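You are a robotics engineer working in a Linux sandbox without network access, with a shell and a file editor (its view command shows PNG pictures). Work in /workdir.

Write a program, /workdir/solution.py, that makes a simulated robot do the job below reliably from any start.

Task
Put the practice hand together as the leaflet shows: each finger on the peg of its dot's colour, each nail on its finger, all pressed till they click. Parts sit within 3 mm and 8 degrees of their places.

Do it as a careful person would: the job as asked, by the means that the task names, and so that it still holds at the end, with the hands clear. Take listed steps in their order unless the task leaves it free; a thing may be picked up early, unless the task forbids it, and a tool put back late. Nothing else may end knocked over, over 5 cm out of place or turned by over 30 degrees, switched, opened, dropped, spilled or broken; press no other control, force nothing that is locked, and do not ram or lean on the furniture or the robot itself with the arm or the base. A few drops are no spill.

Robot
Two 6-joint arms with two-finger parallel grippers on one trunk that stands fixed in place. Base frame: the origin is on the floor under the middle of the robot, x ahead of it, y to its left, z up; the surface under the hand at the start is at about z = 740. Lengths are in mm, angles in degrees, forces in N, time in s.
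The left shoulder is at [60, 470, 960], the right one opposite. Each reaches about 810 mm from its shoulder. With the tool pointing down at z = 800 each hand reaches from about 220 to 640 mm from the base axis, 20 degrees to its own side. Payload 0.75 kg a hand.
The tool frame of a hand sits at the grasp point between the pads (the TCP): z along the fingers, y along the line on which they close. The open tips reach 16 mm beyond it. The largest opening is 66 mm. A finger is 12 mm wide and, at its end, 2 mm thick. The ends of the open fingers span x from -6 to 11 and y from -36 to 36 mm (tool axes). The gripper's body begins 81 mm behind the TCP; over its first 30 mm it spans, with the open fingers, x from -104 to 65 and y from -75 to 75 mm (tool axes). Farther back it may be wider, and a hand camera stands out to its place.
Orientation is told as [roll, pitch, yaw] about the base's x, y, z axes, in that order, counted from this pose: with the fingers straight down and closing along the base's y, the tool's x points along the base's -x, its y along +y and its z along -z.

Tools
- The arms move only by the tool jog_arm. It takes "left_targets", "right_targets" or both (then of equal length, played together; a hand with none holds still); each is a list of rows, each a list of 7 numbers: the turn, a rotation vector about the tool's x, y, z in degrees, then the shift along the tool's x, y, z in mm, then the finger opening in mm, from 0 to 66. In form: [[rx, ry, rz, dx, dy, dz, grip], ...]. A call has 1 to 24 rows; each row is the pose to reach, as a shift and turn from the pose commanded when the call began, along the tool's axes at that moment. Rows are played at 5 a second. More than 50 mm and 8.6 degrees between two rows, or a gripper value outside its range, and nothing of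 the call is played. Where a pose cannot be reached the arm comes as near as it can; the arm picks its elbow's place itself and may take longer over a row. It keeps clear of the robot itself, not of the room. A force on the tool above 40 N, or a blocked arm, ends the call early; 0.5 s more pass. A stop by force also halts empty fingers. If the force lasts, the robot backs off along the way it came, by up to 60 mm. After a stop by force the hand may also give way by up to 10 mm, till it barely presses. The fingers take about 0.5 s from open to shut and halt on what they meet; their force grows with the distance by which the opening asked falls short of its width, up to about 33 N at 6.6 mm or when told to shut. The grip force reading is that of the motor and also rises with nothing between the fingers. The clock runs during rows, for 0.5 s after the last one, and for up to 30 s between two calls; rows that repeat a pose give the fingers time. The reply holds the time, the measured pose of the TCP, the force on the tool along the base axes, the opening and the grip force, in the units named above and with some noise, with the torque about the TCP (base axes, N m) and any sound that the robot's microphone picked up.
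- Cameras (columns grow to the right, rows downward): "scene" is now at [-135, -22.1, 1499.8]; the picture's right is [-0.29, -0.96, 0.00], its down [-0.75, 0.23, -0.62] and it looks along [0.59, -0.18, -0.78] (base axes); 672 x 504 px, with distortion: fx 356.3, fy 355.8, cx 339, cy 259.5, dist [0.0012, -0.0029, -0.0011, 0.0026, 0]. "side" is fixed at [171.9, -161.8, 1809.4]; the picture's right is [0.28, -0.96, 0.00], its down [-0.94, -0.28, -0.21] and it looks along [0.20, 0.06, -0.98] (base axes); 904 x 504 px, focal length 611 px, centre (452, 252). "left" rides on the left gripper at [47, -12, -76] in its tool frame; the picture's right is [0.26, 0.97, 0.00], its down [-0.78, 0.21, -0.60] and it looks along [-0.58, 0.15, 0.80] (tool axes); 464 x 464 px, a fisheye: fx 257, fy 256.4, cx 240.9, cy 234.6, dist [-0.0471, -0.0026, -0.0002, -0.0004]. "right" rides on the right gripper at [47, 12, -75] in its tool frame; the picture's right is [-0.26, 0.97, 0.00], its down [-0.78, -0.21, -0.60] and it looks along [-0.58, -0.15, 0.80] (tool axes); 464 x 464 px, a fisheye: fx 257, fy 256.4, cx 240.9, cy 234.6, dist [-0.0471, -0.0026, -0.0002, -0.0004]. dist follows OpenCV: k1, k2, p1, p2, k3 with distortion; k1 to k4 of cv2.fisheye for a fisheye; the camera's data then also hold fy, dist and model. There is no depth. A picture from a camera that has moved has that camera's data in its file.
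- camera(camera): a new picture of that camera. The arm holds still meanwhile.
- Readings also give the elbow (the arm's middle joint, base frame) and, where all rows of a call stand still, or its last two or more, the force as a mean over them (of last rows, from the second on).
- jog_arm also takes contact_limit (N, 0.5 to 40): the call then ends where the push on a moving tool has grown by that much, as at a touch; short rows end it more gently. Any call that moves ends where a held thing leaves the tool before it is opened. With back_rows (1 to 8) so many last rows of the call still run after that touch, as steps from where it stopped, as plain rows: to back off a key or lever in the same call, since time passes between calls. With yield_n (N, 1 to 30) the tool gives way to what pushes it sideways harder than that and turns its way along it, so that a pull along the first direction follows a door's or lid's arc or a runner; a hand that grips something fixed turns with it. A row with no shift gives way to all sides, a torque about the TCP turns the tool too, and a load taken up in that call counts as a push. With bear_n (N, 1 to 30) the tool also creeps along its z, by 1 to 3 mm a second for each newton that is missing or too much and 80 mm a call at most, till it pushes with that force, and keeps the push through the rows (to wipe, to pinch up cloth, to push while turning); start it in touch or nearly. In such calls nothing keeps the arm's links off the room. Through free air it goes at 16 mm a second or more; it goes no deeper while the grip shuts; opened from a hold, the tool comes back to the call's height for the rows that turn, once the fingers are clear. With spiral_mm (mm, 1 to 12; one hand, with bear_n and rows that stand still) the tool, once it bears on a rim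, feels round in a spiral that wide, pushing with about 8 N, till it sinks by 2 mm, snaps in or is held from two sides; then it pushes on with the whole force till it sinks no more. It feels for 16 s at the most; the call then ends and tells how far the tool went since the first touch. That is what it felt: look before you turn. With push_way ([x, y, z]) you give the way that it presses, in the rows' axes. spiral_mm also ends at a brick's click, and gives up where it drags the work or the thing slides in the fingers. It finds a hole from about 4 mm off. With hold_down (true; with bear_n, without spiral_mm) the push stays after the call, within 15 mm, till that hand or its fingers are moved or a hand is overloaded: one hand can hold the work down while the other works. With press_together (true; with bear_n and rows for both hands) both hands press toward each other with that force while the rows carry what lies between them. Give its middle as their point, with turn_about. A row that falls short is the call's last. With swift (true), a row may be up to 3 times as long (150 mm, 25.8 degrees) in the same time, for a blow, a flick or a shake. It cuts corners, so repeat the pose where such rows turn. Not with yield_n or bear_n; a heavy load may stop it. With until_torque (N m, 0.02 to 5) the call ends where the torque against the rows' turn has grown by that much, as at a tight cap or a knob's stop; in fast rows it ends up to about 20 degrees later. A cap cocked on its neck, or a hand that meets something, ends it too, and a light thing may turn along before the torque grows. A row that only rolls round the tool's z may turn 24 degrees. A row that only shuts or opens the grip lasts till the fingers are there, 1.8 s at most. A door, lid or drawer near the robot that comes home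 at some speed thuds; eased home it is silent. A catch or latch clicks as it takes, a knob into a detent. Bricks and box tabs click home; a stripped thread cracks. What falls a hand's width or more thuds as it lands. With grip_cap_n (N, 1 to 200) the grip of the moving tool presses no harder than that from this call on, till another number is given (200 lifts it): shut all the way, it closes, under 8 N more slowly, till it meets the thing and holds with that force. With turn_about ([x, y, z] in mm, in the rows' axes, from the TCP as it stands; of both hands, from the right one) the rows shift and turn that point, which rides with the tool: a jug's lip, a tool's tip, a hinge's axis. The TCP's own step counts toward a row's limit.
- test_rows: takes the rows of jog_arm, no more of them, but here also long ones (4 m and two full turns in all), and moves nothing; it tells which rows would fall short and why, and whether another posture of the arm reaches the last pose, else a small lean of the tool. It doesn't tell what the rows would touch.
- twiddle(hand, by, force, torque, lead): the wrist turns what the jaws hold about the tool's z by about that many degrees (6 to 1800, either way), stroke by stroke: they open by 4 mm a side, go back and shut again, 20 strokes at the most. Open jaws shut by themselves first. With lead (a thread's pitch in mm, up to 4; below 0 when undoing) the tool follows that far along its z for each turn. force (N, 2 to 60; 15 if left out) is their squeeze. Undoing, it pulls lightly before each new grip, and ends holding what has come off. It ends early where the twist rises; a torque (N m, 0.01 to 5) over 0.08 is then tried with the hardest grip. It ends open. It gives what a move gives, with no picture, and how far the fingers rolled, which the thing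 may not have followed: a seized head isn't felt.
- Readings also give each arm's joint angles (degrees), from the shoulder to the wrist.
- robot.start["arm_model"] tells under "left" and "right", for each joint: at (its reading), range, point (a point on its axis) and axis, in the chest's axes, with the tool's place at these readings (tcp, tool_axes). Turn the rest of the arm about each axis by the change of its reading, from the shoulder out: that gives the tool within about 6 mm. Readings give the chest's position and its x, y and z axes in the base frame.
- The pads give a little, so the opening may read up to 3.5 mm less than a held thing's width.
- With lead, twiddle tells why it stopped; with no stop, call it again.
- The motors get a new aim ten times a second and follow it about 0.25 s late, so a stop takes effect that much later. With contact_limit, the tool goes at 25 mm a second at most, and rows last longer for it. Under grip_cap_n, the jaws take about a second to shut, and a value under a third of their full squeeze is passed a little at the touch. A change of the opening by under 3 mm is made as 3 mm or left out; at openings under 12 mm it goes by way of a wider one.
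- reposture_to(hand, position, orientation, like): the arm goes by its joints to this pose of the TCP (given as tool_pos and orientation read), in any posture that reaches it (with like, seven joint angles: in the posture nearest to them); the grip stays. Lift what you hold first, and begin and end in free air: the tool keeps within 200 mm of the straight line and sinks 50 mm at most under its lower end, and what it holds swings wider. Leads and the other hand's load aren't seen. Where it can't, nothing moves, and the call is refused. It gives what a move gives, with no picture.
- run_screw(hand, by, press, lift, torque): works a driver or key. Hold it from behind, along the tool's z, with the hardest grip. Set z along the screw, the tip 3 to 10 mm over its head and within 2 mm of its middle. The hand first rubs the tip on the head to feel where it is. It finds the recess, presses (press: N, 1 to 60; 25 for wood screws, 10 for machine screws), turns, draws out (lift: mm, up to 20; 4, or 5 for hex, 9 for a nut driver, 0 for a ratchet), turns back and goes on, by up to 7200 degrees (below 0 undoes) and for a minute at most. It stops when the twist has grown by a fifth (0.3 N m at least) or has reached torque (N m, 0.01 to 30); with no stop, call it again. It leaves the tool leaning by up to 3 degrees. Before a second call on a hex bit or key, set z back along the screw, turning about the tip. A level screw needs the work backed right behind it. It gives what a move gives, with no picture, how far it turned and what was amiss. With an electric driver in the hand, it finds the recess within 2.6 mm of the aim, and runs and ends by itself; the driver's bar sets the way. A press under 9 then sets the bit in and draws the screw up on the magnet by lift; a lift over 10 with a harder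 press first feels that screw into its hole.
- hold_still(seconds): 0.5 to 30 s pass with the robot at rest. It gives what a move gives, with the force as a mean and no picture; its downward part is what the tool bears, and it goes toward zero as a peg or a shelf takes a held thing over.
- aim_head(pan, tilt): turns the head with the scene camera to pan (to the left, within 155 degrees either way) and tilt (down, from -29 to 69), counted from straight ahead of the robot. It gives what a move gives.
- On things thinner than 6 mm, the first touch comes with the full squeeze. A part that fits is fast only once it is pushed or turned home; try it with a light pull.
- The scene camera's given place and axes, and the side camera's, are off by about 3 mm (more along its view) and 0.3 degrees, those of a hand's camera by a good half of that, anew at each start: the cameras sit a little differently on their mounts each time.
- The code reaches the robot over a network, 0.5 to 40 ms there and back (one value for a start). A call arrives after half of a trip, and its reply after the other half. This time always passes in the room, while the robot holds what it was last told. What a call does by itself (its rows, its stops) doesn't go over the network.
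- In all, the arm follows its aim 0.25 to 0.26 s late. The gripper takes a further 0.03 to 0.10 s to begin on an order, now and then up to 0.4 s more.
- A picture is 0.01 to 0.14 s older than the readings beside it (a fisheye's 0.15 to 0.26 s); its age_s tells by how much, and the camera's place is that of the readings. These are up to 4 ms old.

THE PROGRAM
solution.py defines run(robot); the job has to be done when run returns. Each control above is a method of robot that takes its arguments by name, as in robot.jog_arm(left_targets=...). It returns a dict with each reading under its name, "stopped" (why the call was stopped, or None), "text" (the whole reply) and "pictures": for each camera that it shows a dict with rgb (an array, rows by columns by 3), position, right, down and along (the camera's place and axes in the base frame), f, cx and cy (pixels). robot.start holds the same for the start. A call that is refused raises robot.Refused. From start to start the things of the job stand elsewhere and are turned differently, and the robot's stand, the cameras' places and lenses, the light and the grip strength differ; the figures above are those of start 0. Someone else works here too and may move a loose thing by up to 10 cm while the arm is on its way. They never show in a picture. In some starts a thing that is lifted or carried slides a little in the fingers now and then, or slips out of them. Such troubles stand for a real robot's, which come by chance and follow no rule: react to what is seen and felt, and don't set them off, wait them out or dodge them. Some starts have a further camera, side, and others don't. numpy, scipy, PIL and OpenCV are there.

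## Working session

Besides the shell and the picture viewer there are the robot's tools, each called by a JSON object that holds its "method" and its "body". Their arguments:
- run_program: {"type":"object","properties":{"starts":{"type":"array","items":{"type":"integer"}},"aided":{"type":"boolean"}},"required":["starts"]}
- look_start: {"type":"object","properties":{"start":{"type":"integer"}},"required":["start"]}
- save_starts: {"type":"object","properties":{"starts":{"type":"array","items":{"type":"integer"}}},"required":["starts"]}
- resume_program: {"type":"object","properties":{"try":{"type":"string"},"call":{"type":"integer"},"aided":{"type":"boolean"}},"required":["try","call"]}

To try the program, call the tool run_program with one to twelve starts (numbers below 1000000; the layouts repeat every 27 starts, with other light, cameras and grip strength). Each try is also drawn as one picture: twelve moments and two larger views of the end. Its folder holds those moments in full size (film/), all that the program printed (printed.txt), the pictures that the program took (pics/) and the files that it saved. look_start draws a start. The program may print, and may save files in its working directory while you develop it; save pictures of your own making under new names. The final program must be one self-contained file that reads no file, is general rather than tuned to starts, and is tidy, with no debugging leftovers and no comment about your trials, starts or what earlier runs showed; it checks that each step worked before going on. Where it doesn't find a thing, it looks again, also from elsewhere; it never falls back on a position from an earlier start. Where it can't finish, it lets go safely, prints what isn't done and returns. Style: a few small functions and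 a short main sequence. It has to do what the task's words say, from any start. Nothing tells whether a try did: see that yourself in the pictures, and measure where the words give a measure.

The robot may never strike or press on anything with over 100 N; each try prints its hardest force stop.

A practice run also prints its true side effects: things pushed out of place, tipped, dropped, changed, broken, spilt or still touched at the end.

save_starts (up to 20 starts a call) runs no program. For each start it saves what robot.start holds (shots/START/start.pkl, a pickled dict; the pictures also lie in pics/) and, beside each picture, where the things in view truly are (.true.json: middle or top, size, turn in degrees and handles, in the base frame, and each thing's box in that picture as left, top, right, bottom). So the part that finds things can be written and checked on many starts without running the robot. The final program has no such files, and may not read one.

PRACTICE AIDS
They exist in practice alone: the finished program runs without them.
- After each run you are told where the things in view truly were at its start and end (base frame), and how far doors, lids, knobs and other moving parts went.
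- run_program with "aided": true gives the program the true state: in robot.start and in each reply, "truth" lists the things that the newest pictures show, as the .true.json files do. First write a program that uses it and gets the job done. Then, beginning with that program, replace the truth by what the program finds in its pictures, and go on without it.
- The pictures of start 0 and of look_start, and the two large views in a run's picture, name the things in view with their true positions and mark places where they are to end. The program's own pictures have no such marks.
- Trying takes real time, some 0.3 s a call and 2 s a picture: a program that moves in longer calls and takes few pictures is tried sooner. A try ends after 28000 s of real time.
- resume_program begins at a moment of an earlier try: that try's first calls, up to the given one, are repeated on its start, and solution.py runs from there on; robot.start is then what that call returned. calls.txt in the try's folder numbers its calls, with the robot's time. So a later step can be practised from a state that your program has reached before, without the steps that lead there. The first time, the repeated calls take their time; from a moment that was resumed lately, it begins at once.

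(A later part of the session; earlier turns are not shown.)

```bash
cd /workdir && sed -n 1260,1630p solution.py
```

```text
def way_out(tool):
    """Two poses for leaving a part; if the jaws lean sideways, the upper one first rolls it on."""
    aside = twist(*-20 * tool[2, 1] * tool[:2, 1]) @ tool
    return aside, aside @ twist(z=-30)


def plan_relay(bench, name, pose, grips, arms):
    """How a part is best laid down anew, or None."""
    room = bench.room(middle_of(name, pose))
    spots, roomy, plans = good_spots(bench, name, pose, room), grown(room, 8), []
    for grip, (cost, lie) in itertools.product(grips, better_lies(name, pose)):
        drop = max(0, .7 - place(lie @ grip.shut, gripper_points(grip.opening - 5))[:, 2].min())
        if drop < 6 and tilt(lie @ grip.shut @ DOWN) < 84.5:
            plans.append((grip.cost + cost + drop / 2, grip, twist(z=drop) @ lie @ grip.shut))
    for (_, grip, release), arm in itertools.product(sorted(plans, key=first), arms):
        near = spots[arm.stretch(spots @ release) < 580]
        if len(near) and (arm.hold is not None or arm.reaches(pose @ grip.open)):
            for tool in (release, *way_out(release)):
                near = near[clearance(roomy, place(near @ tool, gripper_points(grip.opening - 5))) > 0]
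            for spot in (near[k] for k in np.unique(np.geomspace(1, 2000, 50).astype(int)) - 1 if k < len(near)):
                if arm.reaches(spot @ release) and bench.right.reaches(spot @ rests(name)[0] @ FITTING[name].open, 6):
                    return Relay(arm, grip, spot, spot @ release)
    return None


def ways_into_the_open(room, corners):
    """Shifts that slide a part away from all that hems it in, the best first."""
    even = (np.abs(room - corners[:, 2].min()) < 5) & (GRID[..., 0] > PLATFORM)
    space = STEP * cv2.distanceTransform(even.astype(np.uint8), cv2.DIST_L2, 3).clip(0, 30)
    ways = [length * twist(rz=turn)[:3, 0] for turn in range(0, 360, 20) for length in (30, 60)]
    gains = [(space[cells(corners + way)].mean() - space[cells(corners)].mean() - norm(way) / 8, way) for way in ways
             if min(clearance(room, corners + share * way, 0) for share in (.2, .4, .6, .8, 1)) > -4]
    return [way for gain, way in sorted(gains, key=first, reverse=True) if gain > 3]


def hooks():
    """Attitudes of the shut jaws, with their lowest corner at the origin; the most upright first."""
    tools = [twist(rz=side) @ twist(ry=lean) @ grip_at(0, 0, turn) for lean in (0, 15, 30, 38, 46, 53)
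             for side in range(0, 360, 30 if lean else 360) for turn in range(0, 360, 30)]
    lowest = [min(place(tool, gripper_points(0)), key=lambda point: point[2]) for tool in tools]
    return np.array([twist(*-corner) @ tool for tool, corner in zip(tools, lowest) if norm(corner) < 8])


def plan_push(bench, name, pose):
    """How a part that no grip has room for is pushed out: the arm, the tool's pose behind the part, and the way."""
    middle, shape, attitudes = middle_of(name, pose), moved(loose_shape(name), pose), hooks()
    room, own, corners = bench.room(middle), relief(shape), corners_of(shape)
    floor, targets = max(room[cells(middle)], corners[:, 2].min()), [(middle, 1.5)]
    if name in FINGERS:
        targets = [(middle, 7), (place(pose, (14 - FINGERS[name][0], 0, 6))[:2], 8.5), (middle, 14)]
    for spare, (point, height), way in itertools.product((8, 2), targets, ways_into_the_open(room, corners)):
        tools = np.vstack([twist(*point - back * unit(way[:2]), floor + height) @ attitudes
                           for back in (16, 13, 10, 20, 8, 6)])
        tools = tools[clearance(own, place(tools, gripper_points(0)), spare) > spare / 2 - 4]
        for share in np.linspace(0, 1, 6):
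            tools = tools[clearance(room, place(twist(*share * way) @ tools, gripper_points(0)), spare) > 0]
        for tool, arm in itertools.product(tools[bench.attempt:], (bench.right, bench.left)):
            if arm.reaches(tool) and arm.reaches(twist(*way) @ tool):
                return arm, tool, way
    raise Trouble("no hand can bring it to a better place")


def push_out(bench, name, pose):
    """Set the tips of the shut jaws down behind a part and slide it into the open."""
    arm, tool, way = plan_push(bench, name, pose)
    bench.use(arm).grip = 0
    bench.travel(arm, arm.drawn_in(tool @ twist(z=-45)))
    arm.creep(tool @ twist(z=-15), 1)
    for shift in (0 * way, way):
        arm.move(twist(*shift - 2.5 * UP) @ tool, .6, .3, touching=True)
    bench.last_seen[name] = middle_of(name, pose) + way[:2] / 2
    arm.rise(15)


def take_hold(arm, pose, grip, lifts, sink=0):
    """Go down the last bit, shut the jaws on a part and lift it gently."""
    if arm.creep(twist(z=sink / 2) @ pose @ grip.open, .7) > 2.5:
        raise Trouble("the jaws do not get round it")
    if sink:
        arm.move(twist(z=-sink) @ pose @ grip.open, .3, .15, touching=True)
    arm.open(0)
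    if not 4 < arm.width < grip.opening - 3:
        raise Trouble("the jaws missed it")
    arm.hold, start = inv(grip.shut) @ grip.open @ inv(arm.pose) @ pose, arm.pose
    for height in lifts:
        arm.move(twist(z=height) @ start, .4, .2)


def pick_up(bench, name, pose, arm, grip):
    """Close in on a loose part by sight and take it; for a flat nail the jaws go down till they touch."""
    bench.use(arm).grip = grip.opening
    bench.travel(arm, arm.drawn_in(pose @ grip.open @ twist(z=-45)))
    for back, span in ((35, 15), (18, 4)):
        arm.move(pose @ grip.open @ twist(z=-back), last=.3)
        pose = refit(arm.look(), name, pose, span)
    tips, part = place(pose @ grip.open, gripper_points(grip.opening)), place(pose, corners_of(loose_shape(name)))
    take_hold(arm, pose, grip, (10,), 2.5 * (name in NAILS and tips[:, 2].min() < part[:, 2].min() + 1.5))
    bench.loose = [spot for spot in bench.loose if norm(spot[:2, 3] - middle_of(name, pose)) > 22]


def put_down(bench, name, plan):
    """Lay the held part on a spot and draw the jaws away from it."""
    arm, _, spot, release = plan
    bench.travel(bench.use(arm), twist(z=25) @ release)
    arm.creep(twist(z=5) @ release, 1)
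    arm.move(release, .4, .2, touching=True)
    arm.hold, bench.last_seen[name] = None, spot[:2, 3]
    arm.open(arm.width + 8)
    aside, back = way_out(arm.pose)
    arm.move(aside, .6, .3, touching=True)
    arm.move(arm.drawn_in(back), 1, .5)


def take_from_holder(bench, name):
    """Take a nail off its post; whether it was there."""
    arm, grip = bench.use(bench.right), FITTING[name]
    arm.grip = grip.opening
    over = twist(18 + (0, 12, -10)[bench.attempt % 3], 0, 48 + 10 * (bench.attempt % 2))
    bench.travel(arm, arm.drawn_in(bench.holder @ over @ grip.open))
    find_holder(bench, arm.look(), 24)
    post = POSTS[bench.rack.index(name)]
    for height in (22, 9):
        arm.move(twist(z=height) @ bench.holder @ post @ grip.open, last=.3)
        view = arm.look()
        find_holder(bench, view)
        nail = bench.holder @ post
        if not view.shows(name, place(nail, NAIL_TOP)) or view.agreement(SHAPES[name], nail).mean() < .15:
            bench.last_seen.setdefault(name, nail[:2, 3])
            return False
    take_hold(arm, nail, grip, (4, 9, 16))
    return True


def fetch(bench, name):
    """Take a part in the right hand; one that lies awkwardly is first laid down better."""
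    by_holder = name not in bench.last_seen or norm(bench.last_seen[name] - bench.holder[:2, 3]) < 100
    if name in NAILS and by_holder and take_from_holder(bench, name):
        return
    for _ in range(6):
        pose = locate(bench, name)
        if is_ready(bench, name, pose):
            return pick_up(bench, name, pose, bench.right, FITTING[name])
        plan = plan_relay(bench, name, pose, grips_on(bench, name, pose), (bench.right, bench.left))
        if plan:
            pick_up(bench, name, pose, plan.arm, plan.grip)
            put_down(bench, name, plan)
        else:
            push_out(bench, name, pose)
    raise Trouble("it does not come to lie well")


def empty_hands(bench, name):
    """Lay a part that is still held on a free bit of the table."""
    for arm in (bench.right, bench.left):
        if arm.hold is not None:
            grip = Grip(0, inv(arm.hold), inv(arm.hold), arm.width + 11)
            plan = plan_relay(bench, name, arm.pose @ arm.hold, [grip], [arm])
            if not plan:
                raise Trouble("there is no place to lay it down")
            put_down(bench, name, plan)


# ----------------------------------------------------------- fitting the parts

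def sight(bench, name, span=0):
    """Look at the held part and at its seat: the part's shift and turn from there."""
    arm = bench.right
    view = arm.look()
    doubt = (3, .7, 1.5, 1.5, 3, 1) if name in FINGERS else (3, 1, .6, 1, 3, 1)
    pose, share = view.fit(SHAPES[name], arm.pose @ arm.hold, doubt, (10, 6, 4, 3, 2, 2))
    if share < .55:
        raise Trouble("it is not where it was in the jaws")
    arm.hold = inv(arm.pose) @ pose
    view.hiding += moved(SHAPES[name], pose, 3)
    find_hand(bench, view, span)
    if name in NAILS:
        find_play(bench, view, NAILS[name][0])
    return untwist(inv(bench.seat(name)) @ pose)


def lower_into_place(bench, name):
    """Bring the held part over its seat by sight, then lower it till its peg or tab is well in.

    Feeling for a slot can turn the finger, so a nail is first tried a few times without that.
    """
    arm = bench.right
    hover, steps, inside = (6.5, (4.5, 2.5, 1), 2.6) if name in FINGERS else (9.5, (6, 3.5, 1), 4.2)

    def tool(height):
        return twist(z=height) @ bench.seat(name) @ inv(arm.hold)

    def gap():
        return arm.pose[2, 3] - tool(0)[2, 3]

    bench.travel(arm, arm.drawn_in(tool(42)))
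    sight(bench, name, 14)
    arm.move(arm.drawn_in(tool(24)), last=.3)
    sight(bench, name)
    arm.creep(tool(hover + 4), 1)
    sight(bench, name)
    for tries in range(15):
        arm.creep(tool(hover), .4)
        miss = sight(bench, name)
        if norm(miss[:2]) < 1 and abs(miss[5]) < 1:
            for height in steps:
                if gap() < height + 4.5:
                    arm.move(tool(height), .3, .15, touching=True)
            if gap() > inside and name in FINGERS:
                arm.press([6])
            elif gap() > inside and tries > 2:
                arm.feel()
            miss = sight(bench, name)
            if miss[2] < inside and norm(miss[:2]) < 2.5:
                return
            arm.rise(hover + 1 - miss[2])
    raise Trouble("it does not go into its seat")


def straighten(bench, nail):
    """With a nail's tab in the slot, draw its finger back if that has turned on its peg."""
    for _ in range(3):
        askew = (bench.base @ SEATS[nail] - bench.seat(nail))[:2, 3]
        if norm(askew) > 1.2:
            bench.right.move(twist(*askew) @ bench.right.pose, .3, .15, touching=True)
            sight(bench, nail)


def let_go(arm):
    arm.hold = None
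    arm.open(arm.width + 8)
    arm.move(twist(z=20) @ arm.pose, .6, .3)


def press_home(bench, name):
    """Press on a part with the tips of the shut jaws."""
    arm, due = bench.right, bench.link.clicks + 1
    tool = bench.seat(name) @ (grip_at(-ROOT_TO_PEG, 17.5) if name in FINGERS else grip_at(-1, 4))
    arm.open(0)
    if arm.width > 3:
        raise Trouble("the jaws do not shut")
    arm.creep(twist(z=4) @ tool, .8)
    arm.move(tool, .3, .15, touching=True)
    arm.press((8, 14, 20, 26, 32, 38, 52), due)
    arm.rise(8)


def is_in_place(bench, name, aslant=False):
    """Look down on a part's seat, along it or aslant, and note whether the part is there."""
    arm = bench.use(bench.right)
    arm.grip = 50
    swing = np.copysign(60, -heading(SEATS[name]) - 30) * aslant
    over = arm.drawn_in(bench.seat(name) @ twist(rz=swing) @ grip_at(-25, 40))
    if norm(over[:2, 3] - arm.pose[:2, 3]) > 45:
        bench.travel(arm, over)
    else:
        arm.move(over)
    view = arm.look()
    jaws = view.hiding
    view.hiding = jaws + moved(SHAPES[name], bench.seat(name), 3)
    find_hand(bench, view, 6)
    if name in NAILS:
        find_play(bench, view, NAILS[name][0])
    view.hiding = jaws + [piece for nail in bench.mounted if nail in NAILS and nail != name
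                          for piece in moved(SHAPES[nail], bench.seat(nail), 3)]
    pose, share = view.fit(SHAPES[name], bench.seat(name), (2, 2, 1, 1, 1, 3))
    miss = untwist(inv(bench.seat(name)) @ pose)
    colour, point = (FINGERS[name][4], DOT) if name in FINGERS else (name, NAIL_TOP)
    close = norm(miss[:3] * (1, 1, .7)) < 2.8 and norm(miss[3:]) < 7
    if not (share > .55 and close and view.shows(colour, place(pose, point))):
        bench.mounted.pop(name, None)
        return False
    bench.mounted[name] = inv(bench.base) @ bench.seat(name)
    if name in FINGERS:
        find_play(bench, view, name)
    return True


def click_home(bench, name, due):
    """Press till the clicks that are due have been heard: this part first, then any that may have come loose."""
    under = [NAILS[name][0]] if name in NAILS else []
    for part in [name, *under, *(other for other in bench.mounted if other not in (name, *under))]:
        if bench.link.clicks < due and is_in_place(bench, part):
            press_home(bench, part)
    return bench.link.clicks >= due


# ----------------------------------------------------------------- the job

def back_off(bench):
    """Lift any hand that is low down straight up."""
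    for arm in (bench.right, bench.left):
        if arm.pose[2, 3] < CRUISE:
            with contextlib.suppress(Trouble):
                arm.relax()
            arm.play([arm.joints_for(arm.drawn_in(twist(z=30) @ arm.pose)) + arm.lead(arm.q)])


def is_well_held(arm, name):
    """Whether the jaws hold a part about as it has to be held for fitting."""
    if arm.hold is None:
        return False
    off = untwist(arm.hold @ FITTING[name].shut)
    return norm(off[:3] / ((8, 8, 5) if name in FINGERS else (5, 5, 3))) < 1 and norm(off[3:]) < 10


def put_on(bench, name, regrip):
    """Fetch a part unless it is in the jaws already, set it on its seat and press it."""
    if regrip or not is_well_held(bench.right, name):
        empty_hands(bench, name)
        fetch(bench, name)
    bench.last_seen[name] = middle_of(name, bench.seat(name))
    lower_into_place(bench, name)
    if name in NAILS:
        straighten(bench, name)
    let_go(bench.right)
    press_home(bench, name)


def assemble(bench, name):
    """Fetch a part, fit it and press it home; after any trouble look afresh and try again."""
    due = bench.link.clicks + 1
    for attempt in range(8):
        try:
            bench.attempt = attempt
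            if attempt:
                back_off(bench)
            if attempt or name in FINGERS:
                bench.survey()
            may_be_there = (attempt or name in bench.mounted) and bench.right.hold is None and bench.left.hold is None
            if not (may_be_there and is_in_place(bench, name) and is_in_place(bench, name, name in NAILS)):
                put_on(bench, name, regrip=attempt % 2 == 0)
                if not is_in_place(bench, name):
                    raise Trouble("it did not stay in its seat")
            return click_home(bench, name, due)
        except Trouble as trouble:
            print("%s: %s" % (name, trouble))
            if isinstance(trouble, Slip):
                bench.last_seen[name] = trouble.where
    return False


def clear_away(bench, name):
    """Lay down what is held and take both hands clear; whether that worked."""
    for _ in range(3):
        try:
            back_off(bench)
            empty_hands(bench, name)
            bench.park(bench.right)
            bench.park(bench.left)
            return True
        except Trouble as trouble:
            print("clearing away: %s" % trouble)
    return False


def run(robot):
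    """Fit the parts in the leaflet's order; any that fail get a second turn."""
    bench, undone = Bench(robot), list(SHAPES)
    for name in 2 * undone:
        if name in undone and (name in FINGERS or NAILS[name][0] in bench.mounted):
            if assemble(bench, name):
                undone.remove(name)
            elif not clear_away(bench, name):
                break
    clear_away(bench, name)
    print("not done: " + ", ".join(undone) if undone else "all ten parts are in place and have clicked")
```

{"method": "run_program", "body": {"starts": [2104,2105,2106,2107,2108,2109,2110,2111,2112,2113,2114,2115]}}

```text
start 2104: the program ran to its end; ended at 1057 s after 591 calls; force stops 0; side effects: none; picture: runs/074_start2104/film.png
truly, at the start (base frame, mm): practice thumb middle [361.0, 114.0, 748.0], turned -112.0 degrees; red false nail middle [491.0, -655.0, 768.0], turned -34.0 degrees; practice index finger middle [483.0, 194.0, 748.0], turned 117.0 degrees; pink false nail middle [493.0, -536.0, 768.0], turned -72.0 degrees; practice middle finger middle [326.0, -109.0, 748.0], turned 139.0 degrees; white false nail middle [491.0, -616.0, 768.0], turned -88.0 degrees; practice ring finger middle [421.0, 12.0, 748.0], turned 138.0 degrees; purple false nail middle [489.0, -695.0, 768.0], turned -104.0 degrees; practice little finger middle [472.0, -85.0, 748.0], turned 7.0 degrees; teal false nail middle [492.0, -575.0, 768.0], turned -120.0 degrees; practice hand base middle [470.0, -300.0, 766.0], turned -90.0 degrees
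truly, at the end (base frame, mm): practice thumb middle [486.0, -219.0, 762.0], turned -91.0 degrees; red false nail middle [473.0, -196.0, 764.0], turned -92.0 degrees; practice index finger middle [419.0, -263.0, 762.0], turned -90.0 degrees; pink false nail middle [387.0, -251.0, 764.0], turned -91.0 degrees; practice middle finger middle [406.0, -296.0, 762.0], turned -90.0 degrees; white false nail middle [366.0, -293.0, 764.0], turned -89.0 degrees; practice ring finger middle [412.0, -329.0, 762.0], turned -90.0 degrees; purple false nail middle [376.0, -336.0, 764.0], turned -91.0 degrees; practice little finger middle [431.0, -357.0, 762.0], turned -90.0 degrees; teal false nail middle [405.0, -371.0, 764.0], turned -90.0 degrees; nail holder middle [497.0, -616.0, 755.0], turned -92.0 degrees
all ten parts are in place and have clicked

start 2105: the program ran to its end; ended at 1430 s after 766 calls; force stops 0; side effects: none; picture: runs/074_start2105/film.png
truly, at the start (base frame, mm): practice thumb middle [340.0, 16.0, 748.0], turned -169.0 degrees; red false nail middle [367.0, -534.0, 768.0], turned -2.0 degrees; practice index finger middle [309.0, 187.0, 748.0], turned -37.0 degrees; pink false nail middle [306.0, -431.0, 768.0], turned -40.0 degrees; practice middle finger middle [258.0, 39.0, 748.0], turned -10.0 degrees; white false nail middle [346.0, -500.0, 768.0], turned -56.0 degrees; practice ring finger middle [424.0, 281.0, 748.0], turned -71.0 degrees; purple false nail middle [386.0, -569.0, 768.0], turned -72.0 degrees; practice little finger middle [501.0, 28.0, 748.0], turned -169.0 degrees; teal false nail middle [326.0, -465.0, 768.0], turned -88.0 degrees; practice hand base middle [470.0, -200.0, 766.0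], turned -90.0 degrees
truly, at the end (base frame, mm): practice thumb middle [486.0, -120.0, 762.0], turned -90.0 degrees; red false nail middle [473.0, -97.0, 764.0], turned -90.0 degrees; practice index finger middle [419.0, -163.0, 762.0], turned -90.0 degrees; pink false nail middle [388.0, -152.0, 764.0], turned -94.0 degrees; practice middle finger middle [406.0, -196.0, 762.0], turned -90.0 degrees; white false nail middle [366.0, -193.0, 764.0], turned -89.0 degrees; practice ring finger middle [412.0, -229.0, 762.0], turned -90.0 degrees; purple false nail middle [376.0, -236.0, 764.0], turned -91.0 degrees; practice little finger middle [431.0, -258.0, 762.0], turned -90.0 degrees; teal false nail middle [405.0, -271.0, 764.0], turned -89.0 degrees; nail holder middle [350.0, -497.0, 755.0], turned -60.0 degrees
middle: it slipped out of the jaws
pink: it slipped out of the jaws
all ten parts are in place and have clicked

start 2106: the program ran to its end; ended at 1127 s after 639 calls; force stops 0; side effects: none; picture: runs/074_start2106/film.png
truly, at the start (base frame, mm): practice thumb middle [382.0, 206.0, 748.0], turned -125.0 degrees; red false nail middle [410.0, -522.0, 768.0], turned -54.0 degrees; practice index finger middle [270.0, 57.0, 748.0], turned -163.0 degrees; pink false nail middle [454.0, -412.0, 768.0], turned -92.0 degrees; practice middle finger middle [381.0, 16.0, 748.0], turned -10.0 degrees; white false nail middle [423.0, -486.0, 768.0], turned -108.0 degrees; practice ring finger middle [505.0, 28.0, 748.0], turned 61.0 degrees; purple false nail middle [394.0, -559.0, 768.0], turned -124.0 degrees; practice little finger middle [536.0, 139.0, 748.0], turned 41.0 degrees; teal false nail middle [439.0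, -448.0, 768.0], turned -140.0 degrees; practice hand base middle [470.0, -200.0, 766.0], turned -90.0 degrees; practice hand leaflet middle [727.0, -102.0, 873.0], turned -89.0 degrees
truly, at the end (base frame, mm): practice thumb middle [486.0, -120.0, 762.0], turned -90.0 degrees; red false nail middle [472.0, -97.0, 764.0], turned -89.0 degrees; practice index finger middle [419.0, -163.0, 762.0], turned -90.0 degrees; pink false nail middle [387.0, -152.0, 764.0], turned -91.0 degrees; practice middle finger middle [406.0, -196.0, 762.0], turned -90.0 degrees; white false nail middle [366.0, -192.0, 764.0], turned -90.0 degrees; practice ring finger middle [412.0, -229.0, 762.0], turned -90.0 degrees; purple false nail middle [376.0, -236.0, 764.0], turned -92.0 degrees; practice little finger middle [431.0, -258.0, 762.0], turned -90.0 degrees; teal false nail middle [405.0, -271.0, 764.0], turned -91.0 degrees; nail holder middle [428.0, -488.0, 755.0], turned -113.0 degrees
all ten parts are in place and have clicked

start 2107: the program ran to its end; ended at 1259 s after 688 calls; force stops 0; side effects: none; picture: runs/074_start2107/film.png
truly, at the start (base frame, mm): practice thumb middle [248.0, 153.0, 748.0], turned -140.0 degrees; red false nail middle [416.0, -537.0, 768.0], turned 4.0 degrees; practice index finger middle [509.0, -42.0, 748.0], turned 111.0 degrees; pink false nail middle [346.0, -441.0, 768.0], turned -34.0 degrees; practice middle finger middle [377.0, 195.0, 748.0], turned -28.0 degrees; white false nail middle [392.0, -506.0, 768.0], turned -50.0 degrees; practice ring finger middle [527.0, 46.0, 748.0], turned 56.0 degrees; purple false nail middle [438.0, -570.0, 768.0], turned -66.0 degrees; practice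 little finger middle [408.0, -17.0, 748.0], turned 29.0 degrees; teal false nail middle [369.0, -472.0, 768.0], turned -82.0 degrees; practice hand base middle [370.0, -250.0, 766.0], turned -90.0 degrees; practice hand leaflet middle [635.0, -373.0, 873.0], turned -97.0 degrees
truly, at the end (base frame, mm): practice thumb middle [386.0, -170.0, 762.0], turned -90.0 degrees; red false nail middle [372.0, -147.0, 764.0], turned -90.0 degrees; practice index finger middle [319.0, -213.0, 762.0], turned -90.0 degrees; pink false nail middle [287.0, -202.0, 764.0], turned -91.0 degrees; practice middle finger middle [306.0, -246.0, 762.0], turned -90.0 degrees; white false nail middle [266.0, -243.0, 764.0], turned -91.0 degrees; practice ring finger middle [312.0, -279.0, 762.0], turned -90.0 degrees; purple false nail middle [276.0, -287.0, 764.0], turned -91.0 degrees; practice little finger middle [331.0, -307.0, 762.0], turned -91.0 degrees; teal false nail middle [305.0, -320.0, 764.0], turned -92.0 degrees; nail holder middle [397.0, -503.0, 755.0], turned -54.0 degrees
red: it slipped out of the jaws
all ten parts are in place and have clicked

start 2108: the program ran to its end; ended at 1192 s after 650 calls; force stops 0; side effects: none; picture: runs/074_start2108/film.png
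truly, at the start (base frame, mm): practice thumb middle [639.0, 135.0, 748.0], turned 174.0 degrees; red false nail middle [336.0, -493.0, 768.0], turned -66.0 degrees; practice index finger middle [320.0, 290.0, 748.0], turned 127.0 degrees; pink false nail middle [401.0, -394.0, 768.0], turned -104.0 degrees; practice middle finger middle [327.0, 123.0, 748.0], turned 9.0 degrees; white false nail middle [356.0, -460.0, 768.0], turned -120.0 degrees; practice ring finger middle [506.0, 89.0, 748.0], turned -137.0 degrees; purple false nail middle [312.0, -526.0, 768.0], turned -136.0 degrees; practice little finger middle [408.0, 95.0, 748.0], turned -68.0 degrees; teal false nail middle [380.0, -426.0, 768.0], turned -152.0 degrees; practice hand base middle [470.0, -150.0, 766.0], turned -90.0 degrees
truly, at the end (base frame, mm): practice thumb middle [486.0, -70.0, 762.0], turned -90.0 degrees; red false nail middle [472.0, -48.0, 764.0], turned -90.0 degrees; practice index finger middle [420.0, -113.0, 762.0], turned -91.0 degrees; pink false nail middle [388.0, -101.0, 764.0], turned -90.0 degrees; practice middle finger middle [406.0, -146.0, 762.0], turned -89.0 degrees; white false nail middle [366.0, -144.0, 764.0], turned -89.0 degrees; practice ring finger middle [412.0, -179.0, 762.0], turned -90.0 degrees; purple false nail middle [376.0, -186.0, 764.0], turned -91.0 degrees; practice little finger middle [431.0, -208.0, 762.0], turned -90.0 degrees; teal false nail middle [405.0, -221.0, 764.0], turned -91.0 degrees; nail holder middle [363.0, -463.0, 755.0], turned -124.0 degrees
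all ten parts are in place and have clicked

start 2109: the program ran to its end; ended at 1059 s after 591 calls; force stops 0; side effects: none; picture: runs/074_start2109/film.png
truly, at the start (base frame, mm): practice thumb middle [520.0, -171.0, 748.0], turned -174.0 degrees; red false nail middle [495.0, -726.0, 768.0], turned -27.0 degrees; practice index finger middle [579.0, 144.0, 748.0], turned 145.0 degrees; pink false nail middle [484.0, -607.0, 768.0], turned -65.0 degrees; practice middle finger middle [356.0, 58.0, 748.0], turned -153.0 degrees; white false nail middle [491.0, -687.0, 768.0], turned -81.0 degrees; practice ring finger middle [403.0, -65.0, 748.0], turned 79.0 degrees; purple false nail middle [498.0, -766.0, 768.0], turned -97.0 degrees; practice little finger middle [559.0, -51.0, 748.0], turned 120.0 degrees; teal false nail middle [488.0, -646.0, 768.0], turned -113.0 degrees; practice hand base middle [470.0, -350.0, 766.0], turned -90.0 degrees
truly, at the end (base frame, mm): practice thumb middle [486.0, -270.0, 762.0], turned -90.0 degrees; red false nail middle [472.0, -247.0, 764.0], turned -90.0 degrees; practice index finger middle [419.0, -313.0, 762.0], turned -90.0 degrees; pink false nail middle [388.0, -301.0, 764.0], turned -91.0 degrees; practice middle finger middle [406.0, -346.0, 762.0], turned -90.0 degrees; white false nail middle [366.0, -343.0, 764.0], turned -91.0 degrees; practice ring finger middle [412.0, -379.0, 762.0], turned -90.0 degrees; purple false nail middle [376.0, -386.0, 764.0], turned -92.0 degrees; practice little finger middle [431.0, -408.0, 762.0], turned -90.0 degrees; teal false nail middle [405.0, -421.0, 764.0], turned -91.0 degrees; nail holder middle [496.0, -687.0, 755.0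], turned -85.0 degrees
all ten parts are in place and have clicked

start 2110: the program ran to its end; ended at 1166 s after 656 calls; force stops 1, the hardest at 42 N; side effects: none; picture: runs/074_start2110/film.png
truly, at the start (base frame, mm): practice thumb middle [284.0, 144.0, 748.0], turned 180.0 degrees; red false nail middle [282.0, -490.0, 768.0], turned -39.0 degrees; practice index finger middle [477.0, 283.0, 748.0], turned -57.0 degrees; pink false nail middle [295.0, -372.0, 768.0], turned -77.0 degrees; practice middle finger middle [235.0, -100.0, 748.0], turned -153.0 degrees; white false nail middle [285.0, -451.0, 768.0], turned -93.0 degrees; practice ring finger middle [422.0, 98.0, 748.0], turned 115.0 degrees; purple false nail middle [276.0, -529.0, 768.0], turned -109.0 degrees; practice little finger middle [435.0, -21.0, 748.0], turned 99.0 degrees; teal false nail middle [291.0, -410.0, 768.0], turned -125.0 degrees; practice hand base middle [420.0, -200.0, 766.0], turned -90.0 degrees; practice hand leaflet middle [696.0, -95.0, 873.0], turned -100.0 degrees; nail holder middle [291.0, -451.0, 755.0], turned -97.0 degrees
truly, at the end (base frame, mm): practice thumb middle [436.0, -120.0, 762.0], turned -90.0 degrees; red false nail middle [422.0, -97.0, 764.0], turned -90.0 degrees; practice index finger middle [369.0, -164.0, 762.0], turned -90.0 degrees; pink false nail middle [337.0, -152.0, 764.0], turned -90.0 degrees; practice middle finger middle [356.0, -196.0, 762.0], turned -90.0 degrees; white false nail middle [316.0, -193.0, 764.0], turned -91.0 degrees; practice ring finger middle [362.0, -229.0, 762.0], turned -90.0 degrees; purple false nail middle [326.0, -236.0, 764.0], turned -93.0 degrees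; practice little finger middle [381.0, -258.0, 762.0], turned -90.0 degrees; teal false nail middle [355.0, -271.0, 764.0], turned -91.0 degrees; nail holder middle [291.0, -452.0, 755.0], turned -97.0 degrees
thumb: it is not where it was
all ten parts are in place and have clicked

start 2111: the program ran to its end; ended at 1096 s after 616 calls; force stops 0; side effects: none; picture: runs/074_start2111/film.png
truly, at the start (base frame, mm): practice thumb middle [621.0, -66.0, 748.0], turned -143.0 degrees; red false nail middle [474.0, -668.0, 768.0], turned -23.0 degrees; practice index finger middle [337.0, 158.0, 748.0], turned 89.0 degrees; pink false nail middle [454.0, -551.0, 768.0], turned -61.0 degrees; practice middle finger middle [516.0, -98.0, 748.0], turned 58.0 degrees; white false nail middle [466.0, -630.0, 768.0], turned -77.0 degrees; practice ring finger middle [378.0, 27.0, 748.0], turned -77.0 degrees; purple false nail middle [479.0, -708.0, 768.0], turned -93.0 degrees; practice little finger middle [295.0, -124.0, 748.0], turned 64.0 degrees; teal false nail middle [461.0, -589.0, 768.0], turned -109.0 degrees; practice hand base middle [470.0, -300.0, 766.0], turned -90.0 degrees
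truly, at the end (base frame, mm): practice thumb middle [486.0, -220.0, 762.0], turned -90.0 degrees; red false nail middle [473.0, -197.0, 764.0], turned -90.0 degrees; practice index finger middle [419.0, -263.0, 762.0], turned -90.0 degrees; pink false nail middle [387.0, -252.0, 764.0], turned -90.0 degrees; practice middle finger middle [406.0, -296.0, 762.0], turned -90.0 degrees; white false nail middle [366.0, -293.0, 764.0], turned -89.0 degrees; practice ring finger middle [412.0, -329.0, 762.0], turned -90.0 degrees; purple false nail middle [376.0, -336.0, 764.0], turned -90.0 degrees; practice little finger middle [431.0, -358.0, 762.0], turned -90.0 degrees; teal false nail middle [405.0, -371.0, 764.0], turned -91.0 degrees; nail holder middle [472.0, -629.0, 755.0], turned -80.0 degrees
index: it is not where it was
all ten parts are in place and have clicked

start 2112: the program ran to its end; ended at 1065 s after 621 calls; force stops 0; side effects: none; picture: runs/074_start2112/film.png
truly, at the start (base frame, mm): practice thumb middle [409.0, 86.0, 748.0], turned -116.0 degrees; red false nail middle [316.0, -627.0, 768.0], turned -50.0 degrees; practice index finger middle [415.0, -93.0, 748.0], turned -70.0 degrees; pink false nail middle [352.0, -513.0, 768.0], turned -88.0 degrees; practice middle finger middle [595.0, -110.0, 748.0], turned -53.0 degrees; white false nail middle [327.0, -589.0, 768.0], turned -104.0 degrees; practice ring finger middle [515.0, -54.0, 748.0], turned -4.0 degrees; purple false nail middle [303.0, -664.0, 768.0], turned -120.0 degrees; practice little finger middle [263.0, -106.0, 748.0], turned -22.0 degrees; teal false nail middle [340.0, -550.0, 768.0], turned -136.0 degrees; practice hand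 base middle [470.0, -300.0, 766.0], turned -90.0 degrees; nail holder middle [333.0, -590.0, 755.0], turned -108.0 degrees
truly, at the end (base frame, mm): practice thumb middle [486.0, -220.0, 762.0], turned -90.0 degrees; red false nail middle [473.0, -197.0, 764.0], turned -90.0 degrees; practice index finger middle [420.0, -264.0, 762.0], turned -91.0 degrees; pink false nail middle [388.0, -252.0, 764.0], turned -92.0 degrees; practice middle finger middle [406.0, -296.0, 762.0], turned -89.0 degrees; white false nail middle [366.0, -294.0, 764.0], turned -89.0 degrees; practice ring finger middle [412.0, -329.0, 762.0], turned -89.0 degrees; purple false nail middle [377.0, -337.0, 764.0], turned -89.0 degrees; practice little finger middle [431.0, -358.0, 762.0], turned -90.0 degrees; teal false nail middle [405.0, -371.0, 764.0], turned -90.0 degrees; nail holder middle [332.0, -590.0, 755.0], turned -108.0 degrees
thumb: it is not where it was
all ten parts are in place and have clicked

start 2113: the program ran to its end; ended at 1075 s after 622 calls; force stops 0; side effects: none; picture: runs/074_start2113/film.png
truly, at the start (base frame, mm): practice thumb middle [324.0, -13.0, 748.0], turned -26.0 degrees; red false nail middle [521.0, -546.0, 768.0], turned -1.0 degrees; practice index finger middle [300.0, 192.0, 748.0], turned 42.0 degrees; pink false nail middle [460.0, -444.0, 768.0], turned -39.0 degrees; practice middle finger middle [407.0, -12.0, 748.0], turned -7.0 degrees; white false nail middle [500.0, -512.0, 768.0], turned -55.0 degrees; practice ring finger middle [561.0, 158.0, 748.0], turned 49.0 degrees; purple false nail middle [541.0, -580.0, 768.0], turned -71.0 degrees; practice little finger middle [478.0, 271.0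, 748.0], turned 152.0 degrees; teal false nail middle [480.0, -477.0, 768.0], turned -87.0 degrees; practice hand base middle [470.0, -200.0, 766.0], turned -90.0 degrees
truly, at the end (base frame, mm): practice thumb middle [486.0, -120.0, 762.0], turned -90.0 degrees; red false nail middle [472.0, -97.0, 764.0], turned -90.0 degrees; practice index finger middle [419.0, -164.0, 762.0], turned -90.0 degrees; pink false nail middle [387.0, -152.0, 764.0], turned -90.0 degrees; practice middle finger middle [406.0, -195.0, 762.0], turned -90.0 degrees; white false nail middle [366.0, -192.0, 764.0], turned -90.0 degrees; practice ring finger middle [412.0, -229.0, 762.0], turned -90.0 degrees; purple false nail middle [376.0, -236.0, 764.0], turned -91.0 degrees; practice little finger middle [431.0, -257.0, 762.0], turned -90.0 degrees; teal false nail middle [405.0, -271.0, 764.0], turned -91.0 degrees
all ten parts are in place and have clicked

start 2114: the program ran to its end; ended at 1207 s after 671 calls; force stops 0; side effects: none; picture: runs/074_start2114/film.png
truly, at the start (base frame, mm): practice thumb middle [472.0, 9.0, 748.0], turned 18.0 degrees; red false nail middle [332.0, -543.0, 768.0], turned -69.0 degrees; practice index finger middle [350.0, 206.0, 748.0], turned -127.0 degrees; pink false nail middle [403.0, -447.0, 768.0], turned -107.0 degrees; practice middle finger middle [316.0, 6.0, 748.0], turned 106.0 degrees; white false nail middle [355.0, -511.0, 768.0], turned -123.0 degrees; practice ring finger middle [470.0, 158.0, 748.0], turned 132.0 degrees; purple false nail middle [308.0, -575.0, 768.0], turned -139.0 degrees; practice little finger middle [319.0, 80.0, 748.0], turned 115.0 degrees; teal false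 nail middle [380.0, -479.0, 768.0], turned -155.0 degrees; practice hand base middle [420.0, -200.0, 766.0], turned -90.0 degrees
truly, at the end (base frame, mm): practice thumb middle [436.0, -120.0, 762.0], turned -89.0 degrees; red false nail middle [422.0, -98.0, 764.0], turned -89.0 degrees; practice index finger middle [370.0, -163.0, 762.0], turned -91.0 degrees; pink false nail middle [338.0, -152.0, 764.0], turned -88.0 degrees; practice middle finger middle [356.0, -196.0, 762.0], turned -90.0 degrees; white false nail middle [316.0, -193.0, 764.0], turned -90.0 degrees; practice ring finger middle [362.0, -229.0, 762.0], turned -91.0 degrees; purple false nail middle [326.0, -236.0, 764.0], turned -91.0 degrees; practice little finger middle [381.0, -258.0, 762.0], turned -90.0 degrees; teal false nail middle [355.0, -271.0, 764.0], turned -91.0 degrees; nail holder middle [361.0, -515.0, 755.0], turned -127.0 degrees
index: it is not where it was
all ten parts are in place and have clicked

start 2115: the program ran to its end; ended at 1148 s after 638 calls; force stops 0; side effects: none; picture: runs/074_start2115/film.png
truly, at the start (base frame, mm): practice thumb middle [467.0, 107.0, 748.0], turned 164.0 degrees; red false nail middle [340.0, -485.0, 768.0], turned -33.0 degrees; practice index finger middle [357.0, 312.0, 748.0], turned 7.0 degrees; pink false nail middle [341.0, -366.0, 768.0], turned -71.0 degrees; practice middle finger middle [291.0, 109.0, 748.0], turned 21.0 degrees; white false nail middle [339.0, -446.0, 768.0], turned -87.0 degrees; practice ring finger middle [254.0, 248.0, 748.0], turned 171.0 degrees; purple false nail middle [338.0, -525.0, 768.0], turned -103.0 degrees; practice little finger middle [378.0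, 64.0, 748.0], turned 149.0 degrees; teal false nail middle [341.0, -405.0, 768.0], turned -119.0 degrees; nail holder middle [345.0, -446.0, 755.0], turned -91.0 degrees
truly, at the end (base frame, mm): practice thumb middle [436.0, -70.0, 762.0], turned -90.0 degrees; red false nail middle [423.0, -47.0, 764.0], turned -90.0 degrees; practice index finger middle [370.0, -113.0, 762.0], turned -91.0 degrees; pink false nail middle [338.0, -101.0, 764.0], turned -90.0 degrees; practice middle finger middle [356.0, -146.0, 762.0], turned -89.0 degrees; white false nail middle [316.0, -143.0, 764.0], turned -89.0 degrees; practice ring finger middle [362.0, -179.0, 762.0], turned -90.0 degrees; purple false nail middle [326.0, -186.0, 764.0], turned -91.0 degrees; practice little finger middle [380.0, -207.0, 762.0], turned -91.0 degrees; teal false nail middle [355.0, -220.0, 764.0], turned -92.0 degrees; nail holder middle [345.0, -447.0, 755.0], turned -91.0 degrees
all ten parts are in place and have clicked
```

```bash
cd /workdir && cp solution.py old/v13/solution_clean.py && cat ev.sh && ./ev.sh runs/074_start21* 2>&1 | tail -30
```

```text
#!/bin/bash
for d in "$@"; do echo == $d; grep -E "^DROP|^RESULT|TROUBLE|   plan |   at |   width|Traceback|Error|-> |force" $d/log.txt | uniq | python3 -c "
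import sys,re
for l in sys.stdin:
    l=l.rstrip(); n=[float(x) for x in re.findall(r'-?\d+\.?\d*(?:e[-+]\d+)?',l)]
    if l.startswith('   at [') : print('  at %.0f,%.0f,%.0f bank %.0f pitch %.0f yaw %.0f'%tuple(n[:6]), '| true tilt %.0f'%n[-1] if len(n)>6 else '', end='')
    elif l.startswith('   plan'): print(' | %s c%.1f tool %.0f,%.0f open %.0f rel %.0f,%.0f lie %.0f,%.0f z%.1f bank %.0f'%(l.split()[1][0],n[0],n[4],n[5],n[7],n[11],n[12],n[14],n[15],n[16],n[17]), end='')
    elif l.startswith('   width'): print(' | w %.1f'%n[0])
    else: print(l[:130])
"; done
== runs/074_start2104
grep: runs/074_start2104/log.txt: No such file or directory
== runs/074_start2105
grep: runs/074_start2105/log.txt: No such file or directory
== runs/074_start2106
grep: runs/074_start2106/log.txt: No such file or directory
== runs/074_start2107
grep: runs/074_start2107/log.txt: No such file or directory
== runs/074_start2108
grep: runs/074_start2108/log.txt: No such file or directory
== runs/074_start2109
grep: runs/074_start2109/log.txt: No such file or directory
== runs/074_start2110
grep: runs/074_start2110/log.txt: No such file or directory
== runs/074_start2111
grep: runs/074_start2111/log.txt: No such file or directory
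== runs/074_start2112
grep: runs/074_start2112/log.txt: No such file or directory
== runs/074_start2113
grep: runs/074_start2113/log.txt: No such file or directory
== runs/074_start2114
grep: runs/074_start2114/log.txt: No such file or directory
== runs/074_start2115
grep: runs/074_start2115/log.txt: No such file or directory
```

View /workdir/runs/074_start2105/film.png

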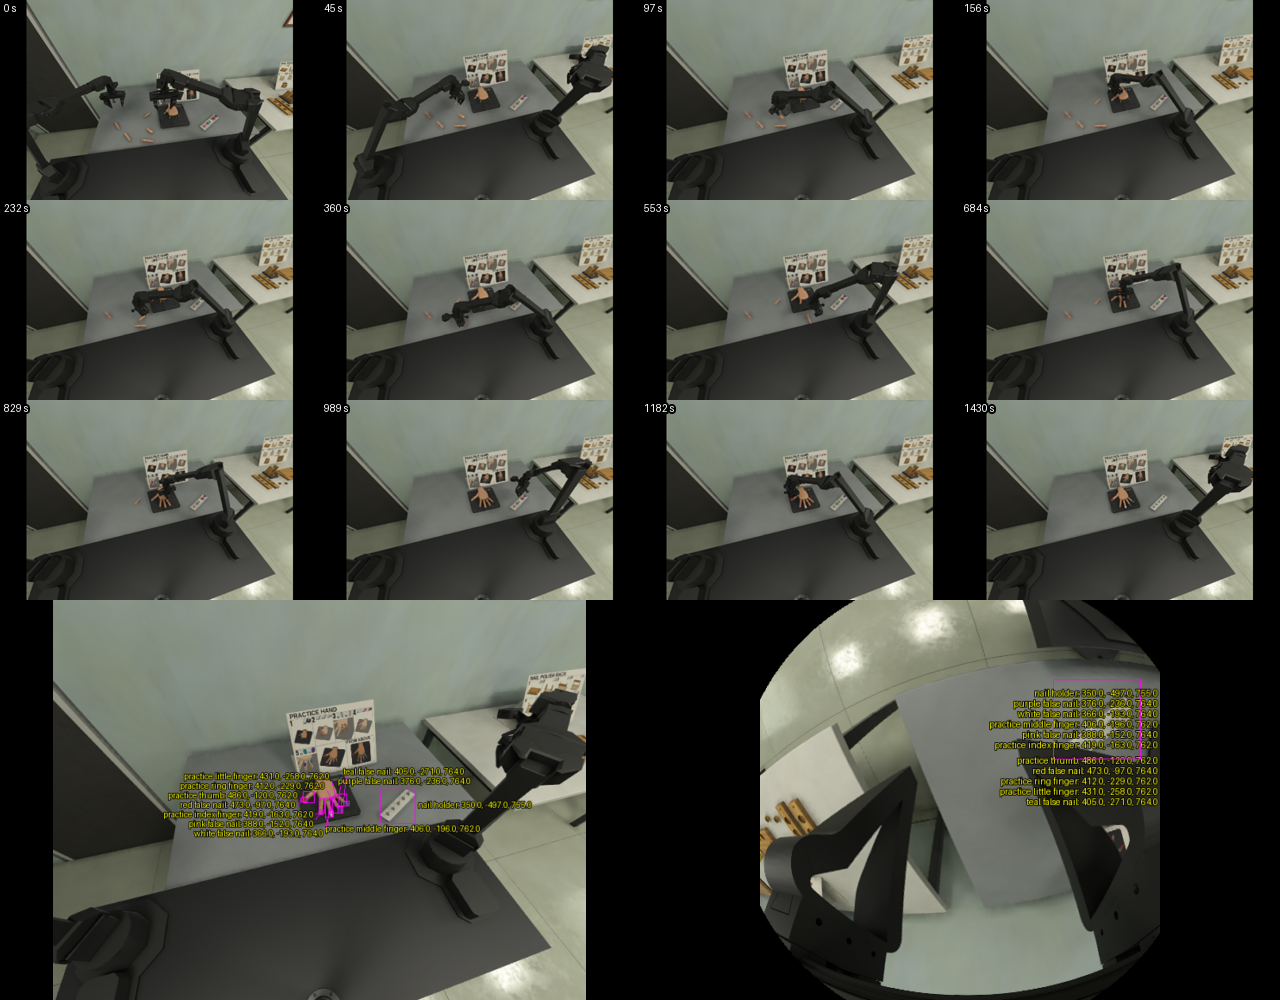

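```bash
cd /workdir && cat > chk.py <<'EOF'
import numpy as np
seat=np.array([(16,80),(2.5,103),(-51,37),(-82.5,48),(-64,4),(-104,7),(-58,-29),(-94,-36),(-39,-58),(-65,-71)])
runs={
2104:((470,-300),"486 -219 -91 473 -196 -92 419 -263 -90 387 -251 -91 406 -296 -90 366 -293 -89 412 -329 -90 376 -336 -91 431 -357 -90 405 -371 -90"),
2105:((470,-200),"486 -120 -90 473 -97 -90 419 -163 -90 388 -152 -94 406 -196 -90 366 -193 -89 412 -229 -90 376 -236 -91 431 -258 -90 405 -271 -89"),
2106:((470,-200),"486 -120 -90 472 -97 -89 419 -163 -90 387 -152 -91 406 -196 -90 366 -192 -90 412 -229 -90 376 -236 -92 431 -258 -90 405 -271 -91"),
2107:((370,-250),"386 -170 -90 372 -147 -90 319 -213 -90 287 -202 -91 306 -246 -90 266 -243 -91 312 -279 -90 276 -287 -91 331 -307 -91 305 -320 -92"),
2108:((470,-150),"486 -70 -90 472 -48 -90 420 -113 -91 388 -101 -90 406 -146 -89 366 -144 -89 412 -179 -90 376 -186 -91 431 -208 -90 405 -221 -91"),
2109:((470,-350),"486 -270 -90 472 -247 -90 419 -313 -90 388 -301 -91 406 -346 -90 366 -343 -91 412 -379 -90 376 -386 -92 431 -408 -90 405 -421 -91"),
2110:((420,-200),"436 -120 -90 422 -97 -90 369 -164 -90 337 -152 -90 356 -196 -90 316 -193 -91 362 -229 -90 326 -236 -93 381 -258 -90 355 -271 -91"),
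2111:((470,-300),"486 -220 -90 473 -197 -90 419 -263 -90 387 -252 -90 406 -296 -90 366 -293 -89 412 -329 -90 376 -336 -90 431 -358 -90 405 -371 -91"),
2112:((470,-300),"486 -220 -90 473 -197 -90 420 -264 -91 388 -252 -92 406 -296 -89 366 -294 -89 412 -329 -89 377 -337 -89 431 -358 -90 405 -371 -90"),
2113:((470,-200),"486 -120 -90 472 -97 -90 419 -164 -90 387 -152 -90 406 -195 -90 366 -192 -90 412 -229 -90 376 -236 -91 431 -257 -90 405 -271 -91"),
2114:((420,-200),"436 -120 -89 422 -98 -89 370 -163 -91 338 -152 -88 356 -196 -90 316 -193 -90 362 -229 -91 326 -236 -91 381 -258 -90 355 -271 -91"),
2115:((420,-150),"436 -70 -90 423 -47 -90 370 -113 -91 338 -101 -90 356 -146 -89 316 -143 -89 362 -179 -90 326 -186 -91 380 -207 -91 355 -220 -92"),
}
for s,(b,t) in runs.items():
    a=np.array(t.split(),float).reshape(10,3)
    print(s,"%.1f mm %.0f deg"%(np.linalg.norm(a[:,:2]-b-seat,axis=1).max(),np.abs(a[:,2]+90).max()))
EOF
python3 chk.py; grep -n -i -E "stop|force" runs/074_start2110/calls.txt | cut -c1-260 | head; head -c 600 runs/074_start2110/calls.txt
```

```text
2104 1.1 mm 2 deg
2105 0.5 mm 4 deg
2106 1.0 mm 2 deg
2107 1.0 mm 2 deg
2108 1.1 mm 1 deg
2109 1.1 mm 2 deg
2110 1.0 mm 3 deg
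2111 0.5 mm 1 deg
2112 1.4 mm 2 deg
2113 1.0 mm 1 deg
2114 1.1 mm 2 deg
2115 1.4 mm 2 deg
1 1.3 s reposture_to
2 2.0 s reposture_to
3 2.1 s camera
4 2.1 s camera
5 6.7 s jog_arm
6 11.9 s jog_arm
7 13.0 s aim_head
8 13.0 s camera
9 19.5 s jog_arm
10 19.5 s camera
11 22.1 s jog_arm
12 22.1 s camera
13 25.8 s jog_arm
14 25.9 s camera
15 29.0 s jog_arm
16 29.0 s camera
17 32.5 s jog_arm
18 32.6 s camera
19 39.1 s jog_arm
20 40.7 s jog_arm
21 46.0 s jog_arm
22 47.2 s jog_arm
23 47.2 s camera
24 48.9 s jog_arm
25 49.0 s camera
26 50.7 s jog_arm
27 50.7 s camera
28 52.7 s jog_arm
29 52.7 s camera
30 57.2 s jog_arm
31 59.0 s jog_arm
32 59.0 s camera
33 61.0 s jog_arm
34 61.0 s camera
35 64
```

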